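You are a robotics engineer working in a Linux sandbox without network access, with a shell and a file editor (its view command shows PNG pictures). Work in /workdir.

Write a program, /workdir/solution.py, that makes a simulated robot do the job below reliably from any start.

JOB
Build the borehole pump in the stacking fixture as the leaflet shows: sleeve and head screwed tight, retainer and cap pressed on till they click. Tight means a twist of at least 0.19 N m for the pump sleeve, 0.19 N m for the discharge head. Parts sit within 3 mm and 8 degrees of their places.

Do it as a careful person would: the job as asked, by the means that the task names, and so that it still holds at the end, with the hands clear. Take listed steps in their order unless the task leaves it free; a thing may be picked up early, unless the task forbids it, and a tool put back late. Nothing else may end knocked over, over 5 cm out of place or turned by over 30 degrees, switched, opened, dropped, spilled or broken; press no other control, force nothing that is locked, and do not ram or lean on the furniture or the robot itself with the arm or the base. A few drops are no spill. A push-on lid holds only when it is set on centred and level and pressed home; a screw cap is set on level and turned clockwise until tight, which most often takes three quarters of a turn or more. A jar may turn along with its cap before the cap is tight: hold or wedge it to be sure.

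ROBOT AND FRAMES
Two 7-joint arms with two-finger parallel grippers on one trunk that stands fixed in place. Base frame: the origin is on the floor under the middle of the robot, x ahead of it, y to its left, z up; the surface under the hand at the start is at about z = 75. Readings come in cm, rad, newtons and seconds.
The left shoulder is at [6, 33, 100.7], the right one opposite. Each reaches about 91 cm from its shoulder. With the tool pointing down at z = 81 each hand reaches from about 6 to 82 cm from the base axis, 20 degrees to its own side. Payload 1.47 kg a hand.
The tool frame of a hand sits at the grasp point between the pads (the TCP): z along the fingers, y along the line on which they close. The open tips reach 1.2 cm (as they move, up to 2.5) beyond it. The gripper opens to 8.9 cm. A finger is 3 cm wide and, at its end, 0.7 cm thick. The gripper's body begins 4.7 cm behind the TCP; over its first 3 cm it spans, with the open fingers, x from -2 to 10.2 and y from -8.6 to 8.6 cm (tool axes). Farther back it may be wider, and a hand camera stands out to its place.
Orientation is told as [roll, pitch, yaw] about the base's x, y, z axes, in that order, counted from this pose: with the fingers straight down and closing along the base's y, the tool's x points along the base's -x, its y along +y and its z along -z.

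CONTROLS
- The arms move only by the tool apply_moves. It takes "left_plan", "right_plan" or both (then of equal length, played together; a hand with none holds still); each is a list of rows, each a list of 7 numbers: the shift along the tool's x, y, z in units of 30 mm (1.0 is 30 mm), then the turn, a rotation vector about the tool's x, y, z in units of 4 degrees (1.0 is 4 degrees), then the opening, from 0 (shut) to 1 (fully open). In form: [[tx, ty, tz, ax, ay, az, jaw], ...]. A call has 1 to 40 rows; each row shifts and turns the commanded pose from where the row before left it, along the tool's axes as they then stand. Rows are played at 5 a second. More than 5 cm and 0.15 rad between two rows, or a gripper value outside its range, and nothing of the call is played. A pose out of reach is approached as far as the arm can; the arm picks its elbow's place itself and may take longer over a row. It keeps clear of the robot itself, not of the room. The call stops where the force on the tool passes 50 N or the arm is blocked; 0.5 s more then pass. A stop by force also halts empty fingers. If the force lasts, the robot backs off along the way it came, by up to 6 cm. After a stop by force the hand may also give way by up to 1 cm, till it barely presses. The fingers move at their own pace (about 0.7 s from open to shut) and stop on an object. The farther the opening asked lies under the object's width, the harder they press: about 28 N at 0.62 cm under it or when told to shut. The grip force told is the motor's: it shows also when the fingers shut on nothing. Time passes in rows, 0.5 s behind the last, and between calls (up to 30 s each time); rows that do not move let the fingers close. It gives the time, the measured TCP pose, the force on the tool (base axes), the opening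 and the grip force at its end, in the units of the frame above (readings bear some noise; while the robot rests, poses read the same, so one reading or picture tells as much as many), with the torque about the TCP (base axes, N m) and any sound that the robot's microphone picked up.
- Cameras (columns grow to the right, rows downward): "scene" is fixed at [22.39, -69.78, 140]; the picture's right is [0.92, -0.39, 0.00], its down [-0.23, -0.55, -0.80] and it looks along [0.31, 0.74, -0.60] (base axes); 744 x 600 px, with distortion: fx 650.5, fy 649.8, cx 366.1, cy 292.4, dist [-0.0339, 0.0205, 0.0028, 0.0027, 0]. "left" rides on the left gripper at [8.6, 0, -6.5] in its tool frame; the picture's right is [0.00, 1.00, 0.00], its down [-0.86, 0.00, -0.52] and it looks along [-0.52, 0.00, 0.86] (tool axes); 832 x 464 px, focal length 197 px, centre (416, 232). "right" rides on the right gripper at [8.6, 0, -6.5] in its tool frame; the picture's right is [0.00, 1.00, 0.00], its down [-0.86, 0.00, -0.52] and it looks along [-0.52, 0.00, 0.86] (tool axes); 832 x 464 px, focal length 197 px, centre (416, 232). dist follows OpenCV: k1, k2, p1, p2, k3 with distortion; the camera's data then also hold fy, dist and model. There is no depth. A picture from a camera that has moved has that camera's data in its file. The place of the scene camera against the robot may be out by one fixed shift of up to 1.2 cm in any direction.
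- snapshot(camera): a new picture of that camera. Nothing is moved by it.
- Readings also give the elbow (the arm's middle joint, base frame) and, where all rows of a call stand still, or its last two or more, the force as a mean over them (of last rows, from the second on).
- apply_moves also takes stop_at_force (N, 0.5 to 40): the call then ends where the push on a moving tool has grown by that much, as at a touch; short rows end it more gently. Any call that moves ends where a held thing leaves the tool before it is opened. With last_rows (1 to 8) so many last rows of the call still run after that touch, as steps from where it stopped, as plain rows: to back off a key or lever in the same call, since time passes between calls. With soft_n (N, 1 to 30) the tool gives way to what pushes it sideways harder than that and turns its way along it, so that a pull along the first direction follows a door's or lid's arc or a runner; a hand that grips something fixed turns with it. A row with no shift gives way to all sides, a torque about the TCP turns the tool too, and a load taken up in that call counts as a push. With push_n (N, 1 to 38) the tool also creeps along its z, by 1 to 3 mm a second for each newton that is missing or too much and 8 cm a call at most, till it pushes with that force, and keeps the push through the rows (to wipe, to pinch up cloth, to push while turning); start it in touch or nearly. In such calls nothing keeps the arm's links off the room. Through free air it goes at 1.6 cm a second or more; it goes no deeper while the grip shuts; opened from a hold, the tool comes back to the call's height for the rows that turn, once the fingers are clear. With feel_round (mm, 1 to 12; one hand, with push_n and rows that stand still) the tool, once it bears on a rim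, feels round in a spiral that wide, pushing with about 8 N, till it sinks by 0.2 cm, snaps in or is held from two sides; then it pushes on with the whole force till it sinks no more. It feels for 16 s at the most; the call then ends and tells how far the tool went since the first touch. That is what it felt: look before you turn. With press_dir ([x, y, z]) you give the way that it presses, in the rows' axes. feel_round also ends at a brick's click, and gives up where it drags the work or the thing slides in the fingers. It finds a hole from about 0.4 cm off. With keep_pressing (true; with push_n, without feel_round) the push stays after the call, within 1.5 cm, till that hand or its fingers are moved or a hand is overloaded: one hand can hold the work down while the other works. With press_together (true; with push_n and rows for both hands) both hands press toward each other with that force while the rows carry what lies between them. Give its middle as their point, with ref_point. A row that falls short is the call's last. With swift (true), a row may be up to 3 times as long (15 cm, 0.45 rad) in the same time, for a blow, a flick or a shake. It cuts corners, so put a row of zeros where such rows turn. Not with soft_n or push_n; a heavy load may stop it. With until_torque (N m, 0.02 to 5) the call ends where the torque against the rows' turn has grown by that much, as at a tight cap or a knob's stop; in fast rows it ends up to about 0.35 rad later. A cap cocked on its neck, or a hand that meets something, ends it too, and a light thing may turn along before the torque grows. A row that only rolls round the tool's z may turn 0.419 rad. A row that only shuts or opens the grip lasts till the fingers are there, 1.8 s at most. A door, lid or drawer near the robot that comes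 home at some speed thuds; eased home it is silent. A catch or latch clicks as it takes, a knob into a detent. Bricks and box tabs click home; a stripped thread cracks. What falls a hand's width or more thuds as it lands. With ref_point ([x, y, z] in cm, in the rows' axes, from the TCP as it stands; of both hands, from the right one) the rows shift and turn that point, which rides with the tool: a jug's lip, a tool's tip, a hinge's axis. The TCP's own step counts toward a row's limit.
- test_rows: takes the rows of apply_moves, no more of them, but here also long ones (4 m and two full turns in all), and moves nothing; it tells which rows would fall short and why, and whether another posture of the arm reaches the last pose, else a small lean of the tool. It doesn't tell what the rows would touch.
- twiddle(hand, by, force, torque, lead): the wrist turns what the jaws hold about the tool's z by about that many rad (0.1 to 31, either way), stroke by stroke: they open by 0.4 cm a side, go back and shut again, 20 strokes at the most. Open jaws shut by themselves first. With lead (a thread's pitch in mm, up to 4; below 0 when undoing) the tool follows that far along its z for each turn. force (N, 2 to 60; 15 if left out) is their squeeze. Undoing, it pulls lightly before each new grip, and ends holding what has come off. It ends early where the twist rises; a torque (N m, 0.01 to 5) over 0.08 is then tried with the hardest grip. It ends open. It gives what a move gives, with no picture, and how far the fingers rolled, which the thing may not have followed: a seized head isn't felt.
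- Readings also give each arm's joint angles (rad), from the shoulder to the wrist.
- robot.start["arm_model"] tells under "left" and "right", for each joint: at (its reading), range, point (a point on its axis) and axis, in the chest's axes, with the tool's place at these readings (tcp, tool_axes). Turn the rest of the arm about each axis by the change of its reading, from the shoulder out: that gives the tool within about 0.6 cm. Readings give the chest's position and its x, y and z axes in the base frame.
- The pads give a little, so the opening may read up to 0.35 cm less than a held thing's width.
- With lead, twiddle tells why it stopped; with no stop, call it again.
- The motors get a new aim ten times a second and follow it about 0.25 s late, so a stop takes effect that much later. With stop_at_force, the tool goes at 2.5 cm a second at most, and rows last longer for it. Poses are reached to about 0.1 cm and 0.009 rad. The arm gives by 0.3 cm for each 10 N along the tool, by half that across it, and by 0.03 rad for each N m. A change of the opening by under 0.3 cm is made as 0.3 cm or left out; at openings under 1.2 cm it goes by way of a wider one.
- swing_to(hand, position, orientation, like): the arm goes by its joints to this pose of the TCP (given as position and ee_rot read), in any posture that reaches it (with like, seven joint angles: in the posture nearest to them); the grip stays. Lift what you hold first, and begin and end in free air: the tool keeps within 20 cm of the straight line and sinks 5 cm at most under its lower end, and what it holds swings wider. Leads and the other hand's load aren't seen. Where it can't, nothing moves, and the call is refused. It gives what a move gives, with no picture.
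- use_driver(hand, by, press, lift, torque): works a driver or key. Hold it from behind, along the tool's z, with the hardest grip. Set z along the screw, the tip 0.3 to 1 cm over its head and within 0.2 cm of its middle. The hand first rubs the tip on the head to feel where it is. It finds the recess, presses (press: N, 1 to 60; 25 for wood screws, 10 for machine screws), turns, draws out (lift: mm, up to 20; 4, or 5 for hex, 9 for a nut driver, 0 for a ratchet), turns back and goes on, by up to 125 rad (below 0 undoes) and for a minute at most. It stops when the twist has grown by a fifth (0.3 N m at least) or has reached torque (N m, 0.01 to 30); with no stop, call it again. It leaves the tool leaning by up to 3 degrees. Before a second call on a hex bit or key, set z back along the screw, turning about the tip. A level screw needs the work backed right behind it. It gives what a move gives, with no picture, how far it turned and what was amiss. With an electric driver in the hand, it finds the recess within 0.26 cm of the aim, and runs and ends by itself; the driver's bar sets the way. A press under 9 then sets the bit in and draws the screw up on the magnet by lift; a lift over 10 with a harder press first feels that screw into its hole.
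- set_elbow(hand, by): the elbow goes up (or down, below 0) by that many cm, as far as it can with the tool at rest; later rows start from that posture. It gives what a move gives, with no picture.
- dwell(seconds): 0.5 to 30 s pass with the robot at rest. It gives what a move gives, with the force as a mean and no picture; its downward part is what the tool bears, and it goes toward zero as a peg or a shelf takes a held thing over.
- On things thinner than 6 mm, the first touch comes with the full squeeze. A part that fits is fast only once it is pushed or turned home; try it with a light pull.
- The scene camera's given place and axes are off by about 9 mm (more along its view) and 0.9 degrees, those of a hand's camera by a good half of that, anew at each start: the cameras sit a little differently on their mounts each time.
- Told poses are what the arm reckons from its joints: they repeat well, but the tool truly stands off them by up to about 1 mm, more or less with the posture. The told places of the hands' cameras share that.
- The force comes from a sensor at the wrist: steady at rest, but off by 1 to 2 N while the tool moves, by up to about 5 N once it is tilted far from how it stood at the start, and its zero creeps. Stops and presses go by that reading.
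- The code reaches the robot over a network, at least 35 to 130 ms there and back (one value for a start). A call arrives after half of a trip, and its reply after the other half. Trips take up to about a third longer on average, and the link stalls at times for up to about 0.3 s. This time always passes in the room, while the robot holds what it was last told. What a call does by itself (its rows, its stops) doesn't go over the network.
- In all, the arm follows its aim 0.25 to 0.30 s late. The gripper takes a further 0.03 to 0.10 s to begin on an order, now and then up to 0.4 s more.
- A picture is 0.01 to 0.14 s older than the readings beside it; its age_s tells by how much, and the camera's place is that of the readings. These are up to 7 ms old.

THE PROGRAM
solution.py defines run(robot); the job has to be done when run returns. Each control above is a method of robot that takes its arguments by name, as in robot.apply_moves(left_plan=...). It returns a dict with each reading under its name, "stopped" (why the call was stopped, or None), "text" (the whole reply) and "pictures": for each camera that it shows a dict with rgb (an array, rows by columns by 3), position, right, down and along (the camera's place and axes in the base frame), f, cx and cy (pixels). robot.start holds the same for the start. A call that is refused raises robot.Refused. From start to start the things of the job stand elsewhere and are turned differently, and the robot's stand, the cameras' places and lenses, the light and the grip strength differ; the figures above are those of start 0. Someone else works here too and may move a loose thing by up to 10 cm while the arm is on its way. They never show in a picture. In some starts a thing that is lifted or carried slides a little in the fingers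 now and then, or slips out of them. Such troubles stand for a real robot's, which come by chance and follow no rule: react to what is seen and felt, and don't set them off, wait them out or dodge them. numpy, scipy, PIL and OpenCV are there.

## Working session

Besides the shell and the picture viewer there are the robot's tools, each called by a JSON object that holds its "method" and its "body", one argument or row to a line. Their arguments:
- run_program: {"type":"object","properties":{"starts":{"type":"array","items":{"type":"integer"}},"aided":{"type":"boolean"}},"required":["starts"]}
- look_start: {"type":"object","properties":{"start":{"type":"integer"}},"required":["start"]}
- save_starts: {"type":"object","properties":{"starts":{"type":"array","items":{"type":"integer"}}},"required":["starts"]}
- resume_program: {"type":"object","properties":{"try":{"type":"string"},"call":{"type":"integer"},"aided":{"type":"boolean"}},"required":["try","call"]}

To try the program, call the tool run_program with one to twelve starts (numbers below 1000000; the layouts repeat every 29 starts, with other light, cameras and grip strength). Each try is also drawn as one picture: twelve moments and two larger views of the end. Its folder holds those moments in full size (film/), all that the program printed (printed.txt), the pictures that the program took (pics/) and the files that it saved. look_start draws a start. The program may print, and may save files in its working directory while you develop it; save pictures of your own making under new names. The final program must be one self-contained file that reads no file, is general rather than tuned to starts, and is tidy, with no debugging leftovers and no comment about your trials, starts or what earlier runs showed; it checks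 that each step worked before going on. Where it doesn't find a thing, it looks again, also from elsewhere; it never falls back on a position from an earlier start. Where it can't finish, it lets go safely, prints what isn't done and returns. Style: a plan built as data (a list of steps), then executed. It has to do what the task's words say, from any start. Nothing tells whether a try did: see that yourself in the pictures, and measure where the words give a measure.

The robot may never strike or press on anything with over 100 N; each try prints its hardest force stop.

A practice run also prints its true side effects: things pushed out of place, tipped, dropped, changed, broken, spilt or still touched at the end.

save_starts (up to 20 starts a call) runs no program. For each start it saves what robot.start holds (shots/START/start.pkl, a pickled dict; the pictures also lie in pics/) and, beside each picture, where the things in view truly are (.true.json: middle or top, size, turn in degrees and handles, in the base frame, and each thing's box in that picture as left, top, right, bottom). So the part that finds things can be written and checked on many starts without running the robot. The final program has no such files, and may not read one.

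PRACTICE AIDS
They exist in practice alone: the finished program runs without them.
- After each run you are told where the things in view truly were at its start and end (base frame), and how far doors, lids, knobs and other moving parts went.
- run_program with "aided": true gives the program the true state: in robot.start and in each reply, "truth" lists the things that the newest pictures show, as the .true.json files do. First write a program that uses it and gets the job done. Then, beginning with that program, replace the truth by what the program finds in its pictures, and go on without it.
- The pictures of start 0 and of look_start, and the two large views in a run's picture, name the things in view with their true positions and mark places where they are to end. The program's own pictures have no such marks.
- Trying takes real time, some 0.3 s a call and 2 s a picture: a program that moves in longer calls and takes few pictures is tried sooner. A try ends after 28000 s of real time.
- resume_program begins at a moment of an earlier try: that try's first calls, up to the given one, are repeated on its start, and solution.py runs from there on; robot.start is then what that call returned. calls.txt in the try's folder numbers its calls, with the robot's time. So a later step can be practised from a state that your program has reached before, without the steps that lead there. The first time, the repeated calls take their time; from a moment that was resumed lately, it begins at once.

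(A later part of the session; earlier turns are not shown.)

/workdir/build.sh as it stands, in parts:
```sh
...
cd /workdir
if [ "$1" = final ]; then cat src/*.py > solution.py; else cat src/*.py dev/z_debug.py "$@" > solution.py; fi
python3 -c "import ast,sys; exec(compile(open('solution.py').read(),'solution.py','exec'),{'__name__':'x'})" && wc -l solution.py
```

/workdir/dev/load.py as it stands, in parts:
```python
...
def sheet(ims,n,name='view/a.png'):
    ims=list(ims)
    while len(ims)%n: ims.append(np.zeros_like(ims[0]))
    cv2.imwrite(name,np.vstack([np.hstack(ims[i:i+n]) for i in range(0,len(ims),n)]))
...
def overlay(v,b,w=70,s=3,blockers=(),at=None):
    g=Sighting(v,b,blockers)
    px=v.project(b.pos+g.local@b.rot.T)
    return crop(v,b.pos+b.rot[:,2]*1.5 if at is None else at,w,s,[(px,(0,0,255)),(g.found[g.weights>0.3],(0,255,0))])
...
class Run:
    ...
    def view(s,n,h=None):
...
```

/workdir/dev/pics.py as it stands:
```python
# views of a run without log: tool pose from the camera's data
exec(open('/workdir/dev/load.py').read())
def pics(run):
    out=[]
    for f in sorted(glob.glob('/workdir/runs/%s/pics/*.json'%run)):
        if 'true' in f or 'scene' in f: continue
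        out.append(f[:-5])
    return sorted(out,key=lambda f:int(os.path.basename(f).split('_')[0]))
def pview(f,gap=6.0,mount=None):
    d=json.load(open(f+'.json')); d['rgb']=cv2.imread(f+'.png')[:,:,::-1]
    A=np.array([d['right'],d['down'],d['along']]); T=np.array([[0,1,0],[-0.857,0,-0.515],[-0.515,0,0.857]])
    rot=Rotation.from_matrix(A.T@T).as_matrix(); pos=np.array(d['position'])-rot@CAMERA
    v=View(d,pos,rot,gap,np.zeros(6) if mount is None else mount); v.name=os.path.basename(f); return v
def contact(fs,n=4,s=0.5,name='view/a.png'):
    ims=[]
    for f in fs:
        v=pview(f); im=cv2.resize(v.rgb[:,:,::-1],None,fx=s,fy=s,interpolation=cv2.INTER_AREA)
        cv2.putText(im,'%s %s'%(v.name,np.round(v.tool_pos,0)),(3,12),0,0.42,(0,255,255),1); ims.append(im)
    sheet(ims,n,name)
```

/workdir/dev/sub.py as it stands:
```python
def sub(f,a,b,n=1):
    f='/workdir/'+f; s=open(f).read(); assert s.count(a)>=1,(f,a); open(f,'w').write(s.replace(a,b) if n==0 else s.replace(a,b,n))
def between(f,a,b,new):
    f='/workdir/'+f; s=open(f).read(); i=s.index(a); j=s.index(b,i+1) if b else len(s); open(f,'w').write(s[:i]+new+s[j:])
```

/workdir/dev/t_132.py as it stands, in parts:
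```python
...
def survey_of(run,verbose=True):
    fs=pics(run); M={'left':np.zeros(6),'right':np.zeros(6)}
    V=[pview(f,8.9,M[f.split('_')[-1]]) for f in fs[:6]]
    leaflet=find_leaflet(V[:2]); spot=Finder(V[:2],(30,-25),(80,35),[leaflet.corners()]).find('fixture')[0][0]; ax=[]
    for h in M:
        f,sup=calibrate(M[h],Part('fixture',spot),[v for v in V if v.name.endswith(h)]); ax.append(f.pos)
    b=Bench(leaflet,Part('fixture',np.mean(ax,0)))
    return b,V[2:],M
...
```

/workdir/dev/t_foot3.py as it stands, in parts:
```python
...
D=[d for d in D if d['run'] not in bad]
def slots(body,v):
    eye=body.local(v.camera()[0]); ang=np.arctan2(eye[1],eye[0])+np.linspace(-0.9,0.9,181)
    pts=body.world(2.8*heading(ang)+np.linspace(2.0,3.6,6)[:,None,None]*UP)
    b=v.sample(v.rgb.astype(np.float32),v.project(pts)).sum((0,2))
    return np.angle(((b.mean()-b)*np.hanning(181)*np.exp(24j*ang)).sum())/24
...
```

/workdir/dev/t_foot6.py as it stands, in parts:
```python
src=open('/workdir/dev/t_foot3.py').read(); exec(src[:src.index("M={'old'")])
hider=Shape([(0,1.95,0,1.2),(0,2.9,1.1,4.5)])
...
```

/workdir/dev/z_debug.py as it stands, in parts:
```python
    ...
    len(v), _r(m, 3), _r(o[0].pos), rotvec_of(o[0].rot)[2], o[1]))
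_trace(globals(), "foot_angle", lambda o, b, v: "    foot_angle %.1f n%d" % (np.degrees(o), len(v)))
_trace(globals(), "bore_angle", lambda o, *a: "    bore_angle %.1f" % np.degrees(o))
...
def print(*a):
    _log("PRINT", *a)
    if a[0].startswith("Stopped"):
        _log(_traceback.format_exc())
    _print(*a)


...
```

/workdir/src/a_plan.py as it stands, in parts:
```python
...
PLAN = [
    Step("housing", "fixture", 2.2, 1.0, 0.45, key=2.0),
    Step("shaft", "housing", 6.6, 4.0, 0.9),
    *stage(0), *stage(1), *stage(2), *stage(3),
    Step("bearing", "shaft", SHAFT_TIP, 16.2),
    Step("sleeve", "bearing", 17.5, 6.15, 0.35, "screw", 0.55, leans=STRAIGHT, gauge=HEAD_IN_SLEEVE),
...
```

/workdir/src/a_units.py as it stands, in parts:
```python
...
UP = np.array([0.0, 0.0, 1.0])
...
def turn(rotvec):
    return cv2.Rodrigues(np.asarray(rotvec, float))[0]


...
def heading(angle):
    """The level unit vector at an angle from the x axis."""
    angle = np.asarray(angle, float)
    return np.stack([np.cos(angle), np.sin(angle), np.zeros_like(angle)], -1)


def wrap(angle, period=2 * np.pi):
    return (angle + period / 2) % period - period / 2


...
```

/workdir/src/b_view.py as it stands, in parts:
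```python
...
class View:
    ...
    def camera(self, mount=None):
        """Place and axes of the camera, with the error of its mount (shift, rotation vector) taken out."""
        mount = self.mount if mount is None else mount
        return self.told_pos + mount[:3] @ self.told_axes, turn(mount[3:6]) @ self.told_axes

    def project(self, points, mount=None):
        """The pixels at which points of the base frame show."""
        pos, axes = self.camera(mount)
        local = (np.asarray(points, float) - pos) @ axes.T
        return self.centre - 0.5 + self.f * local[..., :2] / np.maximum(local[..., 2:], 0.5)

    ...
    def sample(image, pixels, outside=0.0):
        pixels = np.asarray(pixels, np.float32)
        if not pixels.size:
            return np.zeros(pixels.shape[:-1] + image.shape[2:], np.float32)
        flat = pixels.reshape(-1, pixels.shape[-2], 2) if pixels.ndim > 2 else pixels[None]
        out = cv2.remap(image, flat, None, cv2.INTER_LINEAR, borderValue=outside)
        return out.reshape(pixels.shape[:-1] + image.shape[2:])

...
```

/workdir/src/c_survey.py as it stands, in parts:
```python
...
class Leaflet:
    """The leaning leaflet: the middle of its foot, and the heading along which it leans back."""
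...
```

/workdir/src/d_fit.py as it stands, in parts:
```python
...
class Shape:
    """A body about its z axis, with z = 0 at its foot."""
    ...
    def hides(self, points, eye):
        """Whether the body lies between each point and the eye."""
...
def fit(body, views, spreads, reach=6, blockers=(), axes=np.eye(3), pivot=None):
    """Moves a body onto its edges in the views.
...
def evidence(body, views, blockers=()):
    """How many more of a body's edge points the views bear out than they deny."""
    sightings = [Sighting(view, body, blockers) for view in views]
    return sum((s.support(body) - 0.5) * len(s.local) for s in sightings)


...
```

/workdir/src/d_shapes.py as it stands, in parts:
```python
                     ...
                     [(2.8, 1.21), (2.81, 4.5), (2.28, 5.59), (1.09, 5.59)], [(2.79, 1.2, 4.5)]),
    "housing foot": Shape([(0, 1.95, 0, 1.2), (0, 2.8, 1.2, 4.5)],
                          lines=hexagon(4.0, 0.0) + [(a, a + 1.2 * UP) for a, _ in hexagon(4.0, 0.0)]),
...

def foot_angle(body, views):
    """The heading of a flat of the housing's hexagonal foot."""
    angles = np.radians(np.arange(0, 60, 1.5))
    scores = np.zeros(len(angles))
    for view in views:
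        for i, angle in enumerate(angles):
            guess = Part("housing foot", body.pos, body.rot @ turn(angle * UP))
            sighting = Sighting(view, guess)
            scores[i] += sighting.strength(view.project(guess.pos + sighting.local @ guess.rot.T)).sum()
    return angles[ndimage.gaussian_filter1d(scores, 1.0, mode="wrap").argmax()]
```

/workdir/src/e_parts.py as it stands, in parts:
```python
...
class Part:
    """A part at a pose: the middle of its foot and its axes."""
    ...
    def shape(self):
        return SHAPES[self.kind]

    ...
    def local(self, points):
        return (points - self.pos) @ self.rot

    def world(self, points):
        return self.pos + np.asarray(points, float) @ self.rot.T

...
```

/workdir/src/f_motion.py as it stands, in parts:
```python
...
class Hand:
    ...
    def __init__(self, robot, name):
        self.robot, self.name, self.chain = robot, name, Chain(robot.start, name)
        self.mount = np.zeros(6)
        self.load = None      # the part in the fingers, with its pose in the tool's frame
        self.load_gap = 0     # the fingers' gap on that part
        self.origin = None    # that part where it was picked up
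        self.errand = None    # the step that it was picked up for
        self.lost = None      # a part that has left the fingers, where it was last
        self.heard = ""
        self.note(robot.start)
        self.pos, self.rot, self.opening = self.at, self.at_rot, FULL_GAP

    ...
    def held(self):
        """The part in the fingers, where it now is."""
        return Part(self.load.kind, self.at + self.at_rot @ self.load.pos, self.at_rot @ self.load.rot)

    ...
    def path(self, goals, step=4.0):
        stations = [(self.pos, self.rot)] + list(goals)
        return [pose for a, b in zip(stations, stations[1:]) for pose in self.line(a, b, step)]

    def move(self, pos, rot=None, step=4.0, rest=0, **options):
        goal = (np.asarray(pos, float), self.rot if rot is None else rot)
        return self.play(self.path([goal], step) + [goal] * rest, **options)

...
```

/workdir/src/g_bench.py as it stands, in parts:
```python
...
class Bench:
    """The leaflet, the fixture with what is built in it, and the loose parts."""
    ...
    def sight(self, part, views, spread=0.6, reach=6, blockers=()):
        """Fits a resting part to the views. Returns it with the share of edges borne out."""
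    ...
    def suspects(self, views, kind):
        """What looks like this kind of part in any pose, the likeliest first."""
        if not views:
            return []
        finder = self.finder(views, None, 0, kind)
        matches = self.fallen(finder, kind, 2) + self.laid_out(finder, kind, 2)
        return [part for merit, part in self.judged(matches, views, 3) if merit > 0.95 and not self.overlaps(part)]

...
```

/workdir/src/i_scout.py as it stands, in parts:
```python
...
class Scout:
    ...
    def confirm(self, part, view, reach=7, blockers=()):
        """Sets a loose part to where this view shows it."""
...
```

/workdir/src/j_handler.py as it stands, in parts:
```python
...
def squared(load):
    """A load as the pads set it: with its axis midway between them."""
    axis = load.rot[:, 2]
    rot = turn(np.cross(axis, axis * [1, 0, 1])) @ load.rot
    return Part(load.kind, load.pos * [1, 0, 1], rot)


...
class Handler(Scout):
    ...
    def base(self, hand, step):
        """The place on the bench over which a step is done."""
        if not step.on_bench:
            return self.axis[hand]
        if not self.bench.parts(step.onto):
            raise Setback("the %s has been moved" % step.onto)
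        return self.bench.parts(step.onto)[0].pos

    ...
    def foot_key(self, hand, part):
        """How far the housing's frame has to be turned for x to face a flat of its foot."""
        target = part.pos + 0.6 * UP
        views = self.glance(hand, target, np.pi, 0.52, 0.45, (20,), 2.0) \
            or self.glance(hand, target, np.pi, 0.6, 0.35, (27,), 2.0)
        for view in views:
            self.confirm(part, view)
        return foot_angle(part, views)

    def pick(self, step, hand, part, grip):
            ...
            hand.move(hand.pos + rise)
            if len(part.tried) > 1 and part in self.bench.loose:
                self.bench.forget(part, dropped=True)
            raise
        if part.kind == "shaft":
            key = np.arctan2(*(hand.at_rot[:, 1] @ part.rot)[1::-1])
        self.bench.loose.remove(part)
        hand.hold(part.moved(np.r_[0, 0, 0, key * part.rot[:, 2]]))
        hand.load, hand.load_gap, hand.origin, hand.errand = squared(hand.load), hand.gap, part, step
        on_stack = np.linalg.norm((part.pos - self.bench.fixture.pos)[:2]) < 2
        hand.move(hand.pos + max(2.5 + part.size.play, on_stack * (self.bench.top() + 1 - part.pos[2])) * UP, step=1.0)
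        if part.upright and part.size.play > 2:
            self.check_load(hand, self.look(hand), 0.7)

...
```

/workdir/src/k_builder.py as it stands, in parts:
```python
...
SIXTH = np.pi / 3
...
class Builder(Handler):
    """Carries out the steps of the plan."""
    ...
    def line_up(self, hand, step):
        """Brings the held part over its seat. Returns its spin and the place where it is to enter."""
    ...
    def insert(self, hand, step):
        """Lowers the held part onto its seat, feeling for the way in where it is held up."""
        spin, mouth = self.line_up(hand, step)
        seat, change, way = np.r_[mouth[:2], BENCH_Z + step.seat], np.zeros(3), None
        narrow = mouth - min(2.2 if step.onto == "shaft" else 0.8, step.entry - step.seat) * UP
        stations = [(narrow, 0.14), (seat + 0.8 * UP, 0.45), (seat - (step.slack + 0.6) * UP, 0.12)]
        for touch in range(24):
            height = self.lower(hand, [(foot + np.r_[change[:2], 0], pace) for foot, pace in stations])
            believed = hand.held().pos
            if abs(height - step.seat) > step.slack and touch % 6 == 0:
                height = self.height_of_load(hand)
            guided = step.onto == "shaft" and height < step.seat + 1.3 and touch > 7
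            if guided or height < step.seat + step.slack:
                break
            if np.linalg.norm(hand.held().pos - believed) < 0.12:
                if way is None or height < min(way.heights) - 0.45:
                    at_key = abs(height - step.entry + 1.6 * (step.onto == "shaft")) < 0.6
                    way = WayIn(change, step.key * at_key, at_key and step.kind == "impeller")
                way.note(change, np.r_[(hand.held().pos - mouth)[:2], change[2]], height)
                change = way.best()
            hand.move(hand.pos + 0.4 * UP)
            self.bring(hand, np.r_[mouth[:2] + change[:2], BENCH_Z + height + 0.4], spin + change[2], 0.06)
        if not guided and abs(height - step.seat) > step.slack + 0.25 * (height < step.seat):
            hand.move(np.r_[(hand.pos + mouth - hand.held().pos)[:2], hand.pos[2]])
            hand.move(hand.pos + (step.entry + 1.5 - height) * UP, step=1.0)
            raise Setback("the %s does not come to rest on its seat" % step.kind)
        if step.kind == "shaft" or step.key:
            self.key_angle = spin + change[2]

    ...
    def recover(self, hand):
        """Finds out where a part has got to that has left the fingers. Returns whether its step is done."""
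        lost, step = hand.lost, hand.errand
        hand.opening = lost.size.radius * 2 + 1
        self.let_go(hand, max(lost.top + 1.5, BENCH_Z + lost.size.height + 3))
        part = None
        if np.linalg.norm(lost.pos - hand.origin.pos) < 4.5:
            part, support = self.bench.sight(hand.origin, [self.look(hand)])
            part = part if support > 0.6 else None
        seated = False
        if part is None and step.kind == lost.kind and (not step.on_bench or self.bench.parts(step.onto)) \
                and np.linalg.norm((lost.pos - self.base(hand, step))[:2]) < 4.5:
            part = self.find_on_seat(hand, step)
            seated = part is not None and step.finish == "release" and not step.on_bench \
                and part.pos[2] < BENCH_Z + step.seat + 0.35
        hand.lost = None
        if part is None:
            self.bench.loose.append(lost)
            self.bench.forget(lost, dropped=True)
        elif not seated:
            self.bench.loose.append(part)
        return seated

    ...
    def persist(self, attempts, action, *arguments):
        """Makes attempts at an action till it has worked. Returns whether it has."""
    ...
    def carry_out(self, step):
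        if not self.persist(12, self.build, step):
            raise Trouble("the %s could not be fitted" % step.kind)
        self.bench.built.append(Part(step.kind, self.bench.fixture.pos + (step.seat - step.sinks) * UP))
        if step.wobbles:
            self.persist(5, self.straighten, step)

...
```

```bash
cd /workdir && cat > /tmp/e.py <<'E'
exec(open('/workdir/dev/sub.py').read())
between('src/e_parts.py','def foot_angle',None,'''def slot_angle(body, view):
    """The heading of one of the 24 slots round the housing."""
    eye = body.local(view.camera()[0])
    angles = np.arctan2(eye[1], eye[0]) + np.linspace(-0.9, 0.9, 181)
    points = body.world(2.8 * heading(angles) + np.linspace(2.0, 3.6, 6)[:, None, None] * UP)
    brightness = view.sample(view.rgb.astype(np.float32), view.project(points)).sum((0, 2))
    return np.angle(((brightness.mean() - brightness) * np.hanning(181) * np.exp(24j * angles)).sum()) / 24


def foot_angle(body, view):
    """The heading of a flat of the housing's hexagonal foot, which lies under one of any four slots in a row."""
    shades = np.log(view.rgb.astype(np.float32) + 10)
    shades = 2 * shades - shades.mean(-1, keepdims=True)    # in the shadow, colour tells more than brightness
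    shifts = np.outer(np.linspace(-1, 1, 5), [0, 1])[:, None]

    def contrast(angle):
        foot, total = Part("housing foot", body.pos, body.rot @ turn(angle * UP)), np.zeros(len(shifts))
        for a, b in foot.shape.lines:
            points = a + np.linspace(0.05, 0.95, 30)[:, None] * (b - a)
            pixels = view.project(foot.world(points[~foot.shape.hides(points, foot.local(view.camera()[0]))]))
            if len(pixels) > 4:
                way = pixels[-1] - pixels[0]
                normal = np.array([-way[1], way[0]]) / np.linalg.norm(way)
                step = sum(share * view.sample(shades, pixels + shifts + offset * normal, (0, 0, 0)).mean(1)
                           for offset, share in ((-3, 1), (-1, -6), (1, 6), (3, -1)))
                total += np.linalg.norm(way) * np.linalg.norm(step, axis=1) * (1 if a[2] == b[2] else 2)
        return total.max()

    return max(slot_angle(body, view) + np.radians([0, 15, 30, 45]), key=contrast)
''')
sub('src/e_parts.py','"housing foot": Shape([(0, 1.95, 0, 1.2), (0, 2.8, 1.2, 4.5)],','"housing foot": Shape([(0, 1.95, 0, 1.2), (0, 2.9, 1.1, 4.5)],')
sub('src/j_handler.py','''        for view in views:
            self.confirm(part, view)
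        return foot_angle(part, views)
''','''        if not views:
            return 0.0
        self.confirm(part, views[0])
        return foot_angle(part, views[0])
''')
sub('dev/z_debug.py','''"    foot_angle %.1f n%d" % (np.degrees(o), len(v))''','''"    foot_angle %.1f" % np.degrees(o)''')
E
python3 /tmp/e.py; grep -n "def confirm" -A22 src/i_scout.py; grep -n "def sight" -A22 src/g_bench.py
cat > dev/t_foot7.py <<'E'
src=open('/workdir/dev/t_foot3.py').read(); exec(src[:src.index("def slots")])
rng=np.random.default_rng(0); E=[]
for d in D:
    v=pview(d['f'],8.9,d['mount']); b=Bench(Leaflet(np.array([90,0,75.]),0),Part('fixture',np.array([200,0,75.])))
    for rep in range(2):
        p=Part('housing',d['P']+np.r_[rng.normal(0,0.25,2),0]); q,s=b.sight(p,[v],reach=7)
        E.append((round(float(np.degrees(wrap(foot_angle(q,v)-d['yaw']-np.pi/6,SIXTH))),1),d['run']))
E.sort(key=lambda e:-abs(e[0])); print(len(E),E[:10],np.std([e[0] for e in E[6:]]))
E
python3 dev/t_foot7.py
```

```text
198:    def confirm(self, part, view, reach=7, blockers=()):
199-        """Sets a loose part to where this view shows it."""
200-        expected = part.middle
201-        self.bench.refresh(view)
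202-        if part not in self.bench.loose or np.linalg.norm(part.middle - expected) > 1.2:
203-            part.tried.clear()
204-            raise Setback("the %s has been moved" % part.kind)
205-        guesses = [part] + [part.swung(-0.1), part.swung(0.1)] * part.lying
206-        fitted, support = max((self.bench.sight(guess, [view], reach=reach, blockers=blockers) for guess in guesses),
207-                              key=lambda one: one[1])
208-        if support < 0.4:
209-            self.bench.forget(part)
210-            self.bench.search([view], [part.kind], part.pos)
211-            raise Setback("the %s is not where it was seen" % part.kind)
212-        part.become(fitted)
70:    def sight(self, part, views, spread=0.6, reach=6, blockers=()):
71-        """Fits a resting part to the views. Returns it with the share of edges borne out."""
72-        sway = 0.01 * self.in_block(part)
73-        near = [other for other in [*self.built, self.block, *blockers] if other is not None]
74-        spreads = (spread, spread, 0.06 * part.lying, sway, sway, 0.15 * part.lying)
75-        fitted, support = fit(part, views, spreads, reach, near, pivot=part.spot)
76-        fitted.pos[2] = part.pos[2]
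77-        return fitted, support
78-
79-    def finder(self, views, around, span, fallen=None):
80-        """A finder for the bench, or for a stretch around a place, to which the known things are explained.
81-
82-        fallen: the kind of a part that has fallen. It may lie on the fixture's plate, a shaft also on its block.
83-        """
84-        low, high = self.fixture.pos - [24, 60, 0], self.fixture.pos + [34, 60, 0]
85-        if around is not None:
86-            around = np.clip(around, low, high)
87-            low, high = np.maximum(low, around - span), np.minimum(high, around + span)
88-        finder = Finder(views, low, high, [self.leaflet.corners()])
89-        finder.end_at(self.fixture.pos[0] - 24.5)
90-        known = [self.fixture] + self.built + (self.loose if fallen == "shaft" else self.others())
91-        finder.explain(*[hull for part in known for hull in part.hulls()])
92-        if fallen is None:Traceback (most recent call last):
  File "/tmp/e.py", line 2, in <module>
    between('src/e_parts.py','def foot_angle',None,'''def slot_angle(body, view):
    ~~~~~~~^^^^^^^^^^^^^^^^^^^^^^^^^^^^^^^^^^^^^^^^^^^^^^^^^^^^^^^^^^^^^^^^^^^^^^
        """The heading of one of the 24 slots round the housing."""
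        ^^^^^^^^^^^^^^^^^^^^^^^^^^^^^^^^^^^^^^^^^^^^^^^^^^^^^^^^^^^
    ...<26 lines>...
        return max(slot_angle(body, view) + np.radians([0, 15, 30, 45]), key=contrast)
        ^^^^^^^^^^^^^^^^^^^^^^^^^^^^^^^^^^^^^^^^^^^^^^^^^^^^^^^^^^^^^^^^^^^^^^^^^^^^^^
    ''')
    ^^^^
  File "<string>", line 4, in between
ValueError: substring not found
Traceback (most recent call last):
  File "/workdir/dev/t_foot7.py", line 7, in <module>
    E.append((round(float(np.degrees(wrap(foot_angle(q,v)-d['yaw']-np.pi/6,SIXTH))),1),d['run']))
                                          ~~~~~~~~~~^^^^^
  File "<string>", line 642, in foot_angle
TypeError: 'View' object is not iterable
```

```bash
cd /workdir && sed -i "s#'src/e_parts.py'#'src/d_shapes.py'#g" /tmp/e.py && grep -c "def foot_angle" src/d_shapes.py && tail -3 src/d_shapes.py && python3 /tmp/e.py && python3 dev/t_foot7.py
```

```text
1
            sighting = Sighting(view, guess)
            scores[i] += sighting.strength(view.project(guess.pos + sighting.local @ guess.rot.T)).sum()
    return angles[ndimage.gaussian_filter1d(scores, 1.0, mode="wrap").argmax()]
198 [(28.4, '023_start66'), (14.8, '023_start33'), (14.8, '023_start33'), (1.8, '021_start27'), (1.8, '021_start27'), (-1.5, '030_start136'), (-1.5, '030_start136'), (1.3, '021_start22'), (1.3, '021_start22'), (-1.3, '021_start9')] 0.5274555565631152
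```

```bash
cd /workdir && cat > dev/t_pivot.py <<'E'
exec(open('/workdir/dev/pics.py').read())
def pivoted(held,v,blockers,angles=np.arange(-0.7,0.71,0.1)):
    pivot=v.tool_pos+v.tool_rot[:,2]; ax=v.tool_rot[:,1]
    gs=[Part(held.kind,pivot+turn(a*ax)@(held.pos-pivot),turn(a*ax)@held.rot) for a in angles if abs(a)>0.15]
    fr=dict(axes=v.tool_rot,pivot=pivot); return gs,fr
if __name__=='__main__':
    b,V,M=survey_of('030_start142'); ims=[]
    fs={os.path.basename(f):f for f in pics('030_start142')}
    v=pview(fs['048_left'],5.55,M['left']); p,s=fit(Part('housing',v.tool_pos-4.19*UP),[v],(0.2,0.2,0.2,0.01,0.01,0),5)
    load=Part('housing',(p.pos-v.tool_pos)@v.tool_rot,v.tool_rot.T@p.rot); print(s,load.pos)
    for n in ('051','058','089','122','155'):
        v=pview(fs[n+'_left'],5.55,M['left']); held=Part('housing',v.tool_pos+v.tool_rot@load.pos,v.tool_rot@load.rot)
        gs,fr=pivoted(held,v,[])
        print(n,'firm %.2f loose %.2f'%(fit(held,[v],(0.12,0.06,0.1,0.004,0.02,0.004),3,**fr)[1],fit(held,[v],(0.5,0.06,0.5,0.004,0.15,0.004),14,**fr)[1]))
        print('  ev',[round(evidence(g,[v])) for g in gs])
        res=[fit(g,[v],(0.4,0.06,0.4,0.004,0.08,0.004),10,**fr) for g in gs]; print('  sup',[(round(s,2),round(np.degrees(q.tilt))) for q,s in res])
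        q,s=max(res,key=lambda o:o[1]); print('  ',(q.pos-v.tool_pos)@v.tool_rot, q.spot); ims.append(overlay(v,q,70,2.2,at=v.tool_pos))
    sheet(ims,5)
E
python3 dev/t_pivot.py
```

```text
Traceback (most recent call last):
  File "/workdir/dev/t_pivot.py", line 7, in <module>
    b,V,M=survey_of('030_start142'); ims=[]
          ^^^^^^^^^
NameError: name 'survey_of' is not defined
```

View /workdir/view/a.png

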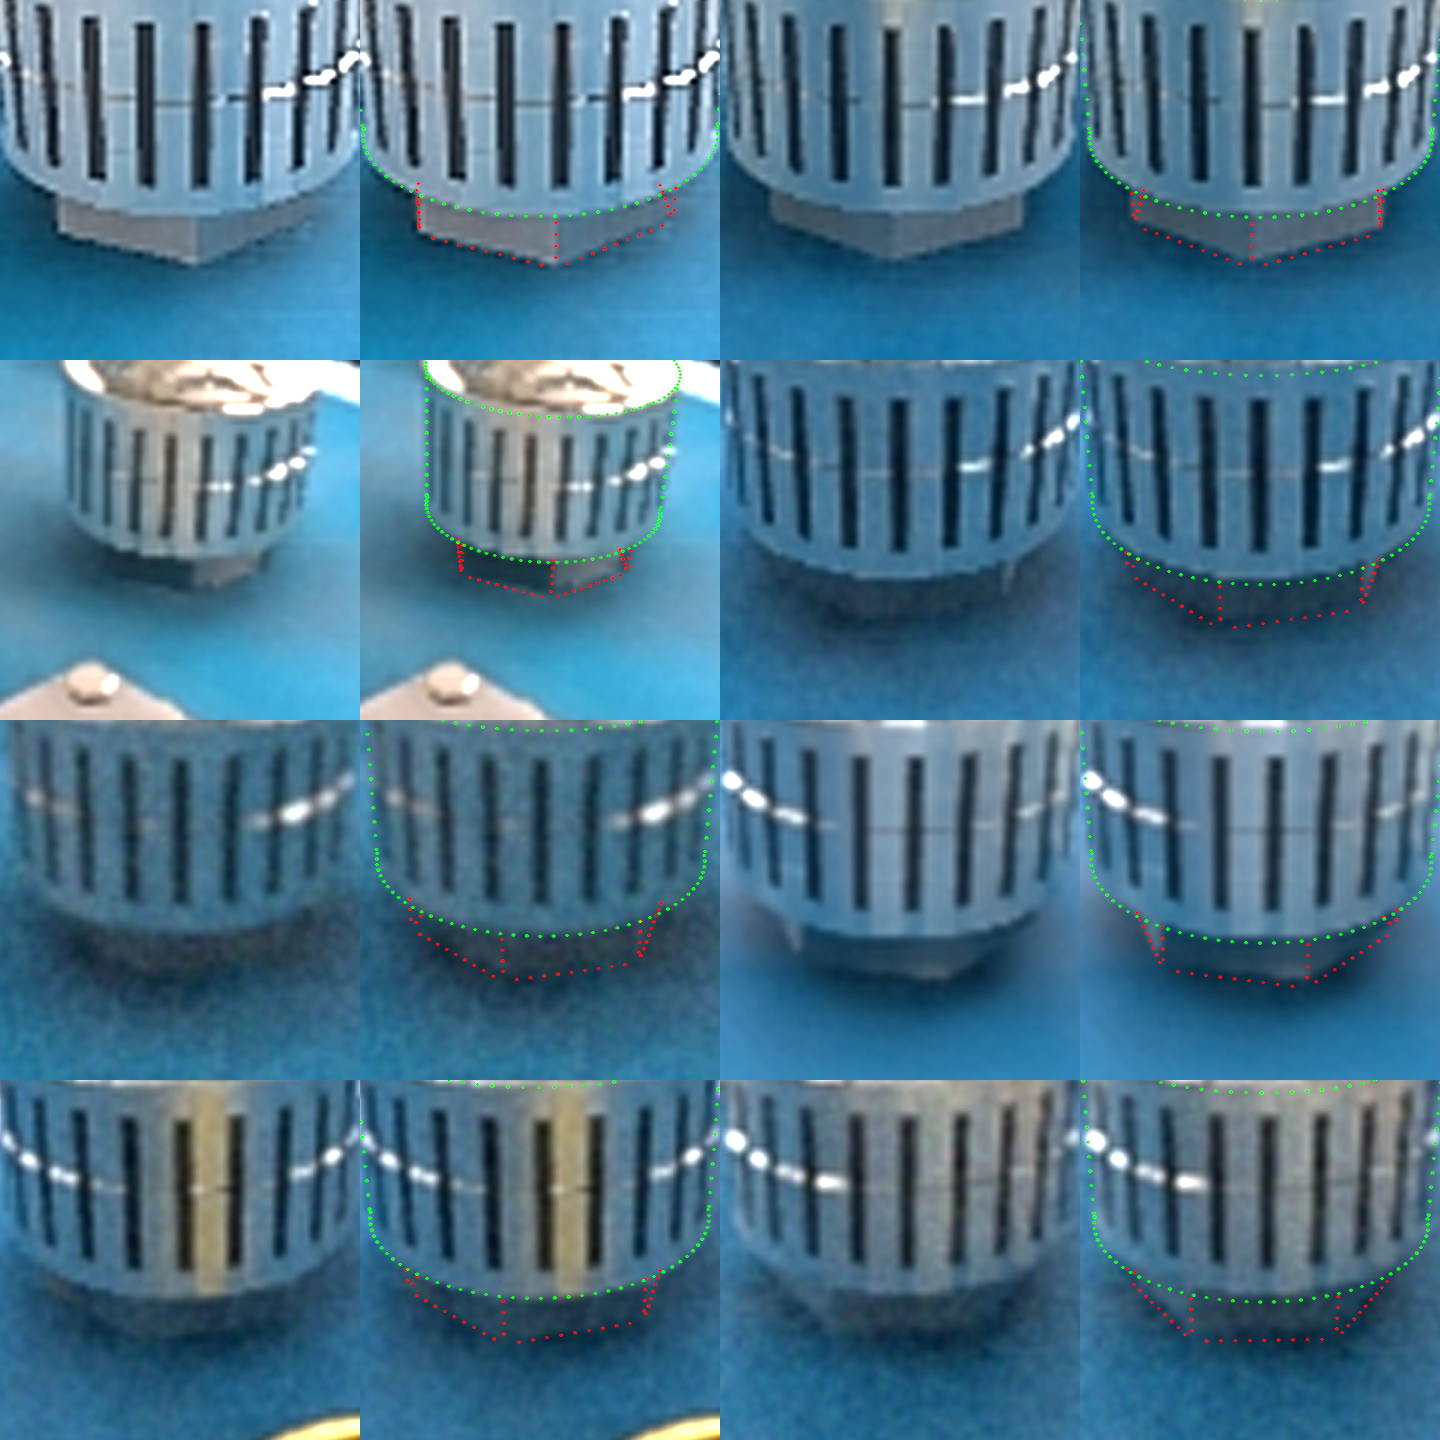

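```bash
cd /workdir && sed -i "1s#.*#_s=open('/workdir/dev/t_132.py').read(); exec(_s[:_s.index('if __name__')])#" dev/t_pivot.py && python3 dev/t_pivot.py
```

```text
0.927359135716804 [-0.005  0.002  4.052]
051 firm 0.91 loose 0.91
  ev [-22, -25, -27, -24, -15, -34, -21, -28, -28, -28, -22, -21]
  sup [(0.37, 39), (0.51, 36), (0.49, 31), (0.48, 23), (0.5, 16), (0.56, 11), (0.41, 11), (0.39, 17), (0.37, 23), (0.35, 28), (0.35, 28), (0.37, 44)]
   [-0.41  -0.013  4.039] [56.219  2.867 78.643]
058 firm 0.96 loose 0.96
  ev [-27, -31, -23, -16, -15, -29, -4, -29, -24, -24, -21, -19]
  sup [(0.38, 39), (0.56, 37), (0.51, 31), (0.48, 23), (0.54, 16), (0.59, 11), (0.44, 12), (0.33, 15), (0.37, 22), (0.36, 28), (0.41, 36), (0.43, 44)]
   [-0.462 -0.069  4.048] [58.086  0.166 76.777]
089 firm 0.46 loose 0.42
  ev [-27, -34, -15, -19, -15, -20, -17, -32, -12, -11, -18, -10]
  sup [(0.46, 39), (0.54, 31), (0.54, 27), (0.43, 21), (0.43, 18), (0.47, 11), (0.54, 12), (0.47, 17), (0.52, 22), (0.47, 27), (0.48, 32), (0.59, 40)]
   [2.024 0.143 3.378] [58.219 -0.123 76.476]
122 firm 0.47 loose 0.43
  ev [-16, -21, -19, -27, -18, -35, -23, -18, -23, -9, -11, -9]
  sup [(0.43, 38), (0.58, 35), (0.51, 28), (0.43, 24), (0.49, 18), (0.36, 13), (0.52, 11), (0.54, 17), (0.49, 22), (0.51, 26), (0.5, 33), (0.39, 41)]
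   [-1.351 -0.166  3.701] [58.269  0.147 76.514]
155 firm 0.38 loose 0.36
  ev [-16, -19, -22, -28, -14, -29, -18, -13, -29, -3, -11, -8]
  sup [(0.44, 42), (0.59, 34), (0.56, 28), (0.44, 24), (0.49, 17), (0.41, 13), (0.45, 12), (0.56, 17), (0.51, 22), (0.55, 27), (0.49, 35), (0.47, 39)]
   [-1.377 -0.239  3.792] [58.436  0.127 76.49 ]
```

```bash
cd /workdir && cat > /tmp/e.py <<'E'
exec(open('/workdir/dev/sub.py').read())
sub('src/f_motion.py','''        self.lost = None      # a part that has left''','''        self.offered = False  # whether it has since been lowered toward its seat
        self.lost = None      # a part that has left''')
sub('src/j_handler.py','''        hand.load, hand.load_gap, hand.origin, hand.errand = squared(hand.load), hand.gap, part, step
''','''        hand.load, hand.load_gap = squared(hand.load), hand.gap
        hand.origin, hand.errand, hand.offered = part, step, False
''')
sub('src/k_builder.py','''        spin, mouth = self.line_up(hand, step)
        seat, change''','''        spin, mouth = self.line_up(hand, step)
        hand.offered = True
        seat, change''')
sub('src/k_builder.py','''            hand.move(hand.pos + (step.entry + 1.5 - height) * UP, step=1.0)''','''            hand.move(hand.pos + (step.entry + 2 - height) * UP, step=1.0)''')
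sub('src/k_builder.py','''                and np.linalg.norm((lost.pos - self.base(hand, step))[:2]) < 4.5:''','''                and np.linalg.norm((lost.pos - self.base(hand, step))[:2]) < (15 if hand.offered else 4.5):''')
E
python3 /tmp/e.py; cat > dev/x_foot.py <<'E'


# rehearsal: the first angle of the housing's foot is taken one slot off
_foot, _calls = foot_angle, []


def foot_angle(body, view):
    _calls.append(1)
    return _foot(body, view) + (len(_calls) == 1) * np.radians(15)


PLAN_ALL = PLAN


def _run(robot):
    builder = Builder(robot)
    builder.persist(3, builder.survey)
    for step in PLAN[:2]:
        builder.carry_out(step)
    builder.persist(4, builder.stand_clear)
E
./build.sh dev/x_foot.py
```

```text
2335 solution.py
```

{"method": "run_program", "body": {
  "starts": [142,113,54,33],
  "aided": true
}}

```text
start 142: the program ran to its end; ended at 515 s after 289 calls; force stops 0; side effects: none; picture: runs/031_start142/film.png
truly, at the start (base frame, cm): intake housing middle [58.3, 40.0, 77.8], turned -68.0 degrees; pump shaft middle [68.4, 11.8, 82.5], turned -65.0 degrees; stage impeller middle [43.0, -1.9, 76.2], turned -103.0 degrees; stage diffuser middle [37.0, 18.5, 76.2], turned -173.0 degrees; stage impeller middle [44.9, 36.7, 76.2], turned 93.0 degrees; stage diffuser middle [63.9, -40.2, 76.2], turned 171.0 degrees; stage impeller middle [68.1, -3.7, 76.2], turned -158.0 degrees; stage diffuser middle [43.1, -45.6, 76.2], turned -95.0 degrees; stage impeller middle [59.4, 20.2, 76.2], turned 104.0 degrees; stage diffuser middle [43.9, -28.6, 76.2], turned 83.0 degrees; top bearing middle [48.7, 8.2, 75.8], turned 166.0 degrees; valve poppet middle [42.1, -9.6, 76.8], turned -164.0 degrees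; pump sleeve middle [42.1, -19.2, 77.7], turned 0.0 degrees; discharge head middle [55.5, -20.9, 77.5], turned -115.0 degrees; valve retainer middle [56.4, -13.1, 75.9], turned 140.0 degrees; outlet cap middle [63.7, -22.6, 75.6], turned -23.0 degrees
truly, at the end (base frame, cm): intake housing middle [58.0, 0.0, 78.8], turned -90.0 degrees; pump shaft middle [58.0, 0.0, 85.9], turned 77.0 degrees; stage impeller middle [43.0, -1.9, 76.2], turned -103.0 degrees; stage diffuser middle [37.0, 18.5, 76.2], turned -173.0 degrees; stage impeller middle [44.9, 36.7, 76.2], turned 93.0 degrees; stage diffuser middle [63.9, -40.2, 76.2], turned 171.0 degrees; stage impeller middle [68.1, -3.7, 76.2], turned -158.0 degrees; stage diffuser middle [43.1, -45.6, 76.2], turned -95.0 degrees; stage impeller middle [59.4, 20.2, 76.2], turned 104.0 degrees; stage diffuser middle [43.9, -28.6, 76.2], turned 83.0 degrees; top bearing middle [48.1, 8.9, 75.8], turned 161.0 degrees; valve poppet middle [42.1, -9.6, 76.8], turned -164.0 degrees; pump sleeve middle [42.1, -19.2, 77.7], turned 0.0 degrees; discharge head middle [55.5, -20.9, 77.5], turned -115.0 degrees; valve retainer middle [56.4, -13.1, 75.9], turned 140.0 degrees; outlet cap middle [63.7, -22.6, 75.6], turned -23.0 degrees
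Setback: the housing does not come to rest on its seat.
Setback: the shaft slipped out of the fingers.
Setback: the shaft does not come to rest on its seat.
Setback: the shaft has been moved.

start 113: the program ran to its end; ended at 299 s after 199 calls; force stops 0; side effects: none; picture: runs/031_start113/film.png
truly, at the start (base frame, cm): intake housing middle [58.3, 40.0, 77.8], turned -68.0 degrees; pump shaft middle [68.4, 11.8, 82.5], turned -65.0 degrees; stage impeller middle [43.0, -1.9, 76.2], turned -103.0 degrees; stage diffuser middle [37.0, 18.5, 76.2], turned -173.0 degrees; stage impeller middle [44.9, 36.7, 76.2], turned 93.0 degrees; stage diffuser middle [63.9, -40.2, 76.2], turned 171.0 degrees; stage impeller middle [68.1, -3.7, 76.2], turned -158.0 degrees; stage diffuser middle [43.1, -45.6, 76.2], turned -95.0 degrees; stage impeller middle [59.4, 20.2, 76.2], turned 104.0 degrees; stage diffuser middle [43.9, -28.6, 76.2], turned 83.0 degrees; top bearing middle [48.7, 8.2, 75.8], turned 166.0 degrees; valve poppet middle [42.1, -9.6, 76.8], turned -164.0 degrees; pump sleeve middle [42.1, -19.2, 77.7], turned 0.0 degrees; discharge head middle [55.5, -20.9, 77.5], turned -115.0 degrees; valve retainer middle [56.4, -13.1, 75.9], turned 140.0 degrees; outlet cap middle [63.7, -22.6, 75.6], turned -23.0 degrees
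truly, at the end (base frame, cm): intake housing middle [58.0, 0.0, 78.8], turned -150.0 degrees; pump shaft middle [58.0, 0.0, 85.9], turned -92.0 degrees; stage impeller middle [43.0, -1.9, 76.2], turned -103.0 degrees; stage diffuser middle [37.0, 18.5, 76.2], turned -173.0 degrees; stage impeller middle [44.9, 36.7, 76.2], turned 93.0 degrees; stage diffuser middle [63.9, -40.2, 76.2], turned 171.0 degrees; stage impeller middle [68.1, -3.7, 76.2], turned -158.0 degrees; stage diffuser middle [43.1, -45.6, 76.2], turned -95.0 degrees; stage impeller middle [59.4, 20.2, 76.2], turned 104.0 degrees; stage diffuser middle [43.9, -28.6, 76.2], turned 83.0 degrees; top bearing middle [48.7, 8.2, 75.8], turned 166.0 degrees; valve poppet middle [42.1, -9.6, 76.8], turned -164.0 degrees; pump sleeve middle [42.1, -19.2, 77.7], turned 0.0 degrees; discharge head middle [55.5, -20.9, 77.5], turned -115.0 degrees; valve retainer middle [56.4, -13.1, 75.9], turned 140.0 degrees; outlet cap middle [63.7, -22.6, 75.6], turned -23.0 degrees
Setback: the housing does not come to rest on its seat.

start 54: the program ran to its end; ended at 311 s after 196 calls; force stops 0; side effects: none; picture: runs/031_start54/film.png
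truly, at the start (base frame, cm): intake housing middle [30.6, 23.1, 77.8], turned 118.0 degrees; pump shaft middle [44.9, 30.2, 82.5], turned -74.0 degrees; stage impeller middle [44.5, 38.6, 76.2], turned -32.0 degrees; stage diffuser middle [27.6, -29.8, 76.2], turned 52.0 degrees; stage impeller middle [23.7, 32.4, 76.2], turned -17.0 degrees; stage diffuser middle [32.6, 0.9, 76.2], turned -16.0 degrees; stage impeller middle [30.3, 43.4, 76.2], turned 159.0 degrees; stage diffuser middle [24.2, 7.8, 76.2], turned -161.0 degrees; stage impeller middle [30.3, 33.7, 76.2], turned -87.0 degrees; stage diffuser middle [33.6, 12.1, 76.2], turned 49.0 degrees; top bearing middle [54.5, 43.7, 75.8], turned 11.0 degrees; valve poppet middle [49.9, -16.7, 76.8], turned -168.0 degrees; pump sleeve middle [42.7, -30.8, 77.7], turned -46.0 degrees; discharge head middle [42.1, -5.6, 77.5], turned 76.0 degrees; valve retainer middle [41.9, -16.1, 75.9], turned -163.0 degrees; outlet cap middle [31.2, -10.0, 75.6], turned -134.0 degrees
truly, at the end (base frame, cm): intake housing middle [43.0, 10.0, 78.8], turned 90.0 degrees; pump shaft middle [43.0, 10.1, 85.9], turned -124.0 degrees; stage impeller middle [44.5, 38.6, 76.2], turned -32.0 degrees; stage diffuser middle [27.6, -29.8, 76.2], turned 52.0 degrees; stage impeller middle [23.7, 32.4, 76.2], turned -17.0 degrees; stage diffuser middle [32.6, 0.9, 76.2], turned -16.0 degrees; stage impeller middle [30.3, 43.4, 76.2], turned 159.0 degrees; stage diffuser middle [24.2, 7.8, 76.2], turned -161.0 degrees; stage impeller middle [30.3, 33.7, 76.2], turned -87.0 degrees; stage diffuser middle [33.6, 12.1, 76.2], turned 49.0 degrees; top bearing middle [54.5, 43.7, 75.8], turned 11.0 degrees; valve poppet middle [49.9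, -16.7, 76.8], turned -168.0 degrees; pump sleeve middle [42.7, -30.8, 77.7], turned -46.0 degrees; discharge head middle [42.1, -5.6, 77.5], turned 76.0 degrees; valve retainer middle [41.9, -16.1, 75.9], turned -163.0 degrees; outlet cap middle [31.2, -10.0, 75.6], turned -134.0 degrees
Setback: the housing does not come to rest on its seat.

start 33: the program ran to its end; ended at 380 s after 222 calls; force stops 0; side effects: none; picture: runs/031_start33/film.png
truly, at the start (base frame, cm): intake housing middle [62.2, -4.7, 77.8], turned 1.0 degrees; pump shaft middle [62.8, 31.9, 82.5], turned -83.0 degrees; stage impeller middle [54.6, 42.2, 76.2], turned 90.0 degrees; stage diffuser middle [46.2, -23.3, 76.2], turned -58.0 degrees; stage impeller middle [73.9, 35.0, 76.2], turned -7.0 degrees; stage diffuser middle [68.0, -18.0, 76.2], turned -67.0 degrees; stage impeller middle [41.6, 32.7, 76.2], turned 95.0 degrees; stage diffuser middle [71.3, 14.0, 76.2], turned 95.0 degrees; stage impeller middle [43.4, 49.8, 76.2], turned -56.0 degrees; stage diffuser middle [43.0, 1.0, 76.2], turned 95.0 degrees; top bearing middle [46.8, 13.8, 75.8], turned -125.0 degrees; valve poppet middle [58.7, -34.6, 76.8], turned -130.0 degrees; pump sleeve middle [60.0, 20.5, 77.7], turned 7.0 degrees; discharge head middle [49.0, -9.3, 77.5], turned 76.0 degrees; valve retainer middle [55.8, -18.3, 75.9], turned 56.0 degrees; outlet cap middle [87.1, -18.5, 75.6], turned 128.0 degrees
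truly, at the end (base frame, cm): intake housing middle [63.0, 10.0, 78.8], turned 30.0 degrees; pump shaft middle [63.0, 9.9, 85.9], turned -118.0 degrees; stage impeller middle [54.6, 42.2, 76.2], turned 90.0 degrees; stage diffuser middle [46.2, -23.3, 76.2], turned -58.0 degrees; stage impeller middle [73.9, 35.0, 76.2], turned -7.0 degrees; stage diffuser middle [68.0, -18.0, 76.2], turned -67.0 degrees; stage impeller middle [41.6, 32.7, 76.2], turned 95.0 degrees; stage diffuser middle [71.3, 14.0, 76.2], turned 95.0 degrees; stage impeller middle [43.4, 49.8, 76.2], turned -56.0 degrees; stage diffuser middle [43.0, 1.0, 76.2], turned 95.0 degrees; top bearing middle [46.8, 13.8, 75.8], turned -125.0 degrees; valve poppet middle [58.7, -34.6, 76.8], turned -130.0 degrees; pump sleeve middle [51.8, 24.1, 81.7], turned -83.0 degrees; discharge head middle [49.0, -9.3, 77.5], turned 76.0 degrees; valve retainer middle [55.8, -18.3, 75.9], turned 56.0 degrees; outlet cap middle [87.1, -18.5, 75.6], turned 128.0 degrees
Setback: the sleeve is not where it was seen.
Setback: the housing does not come to rest on its seat.
```

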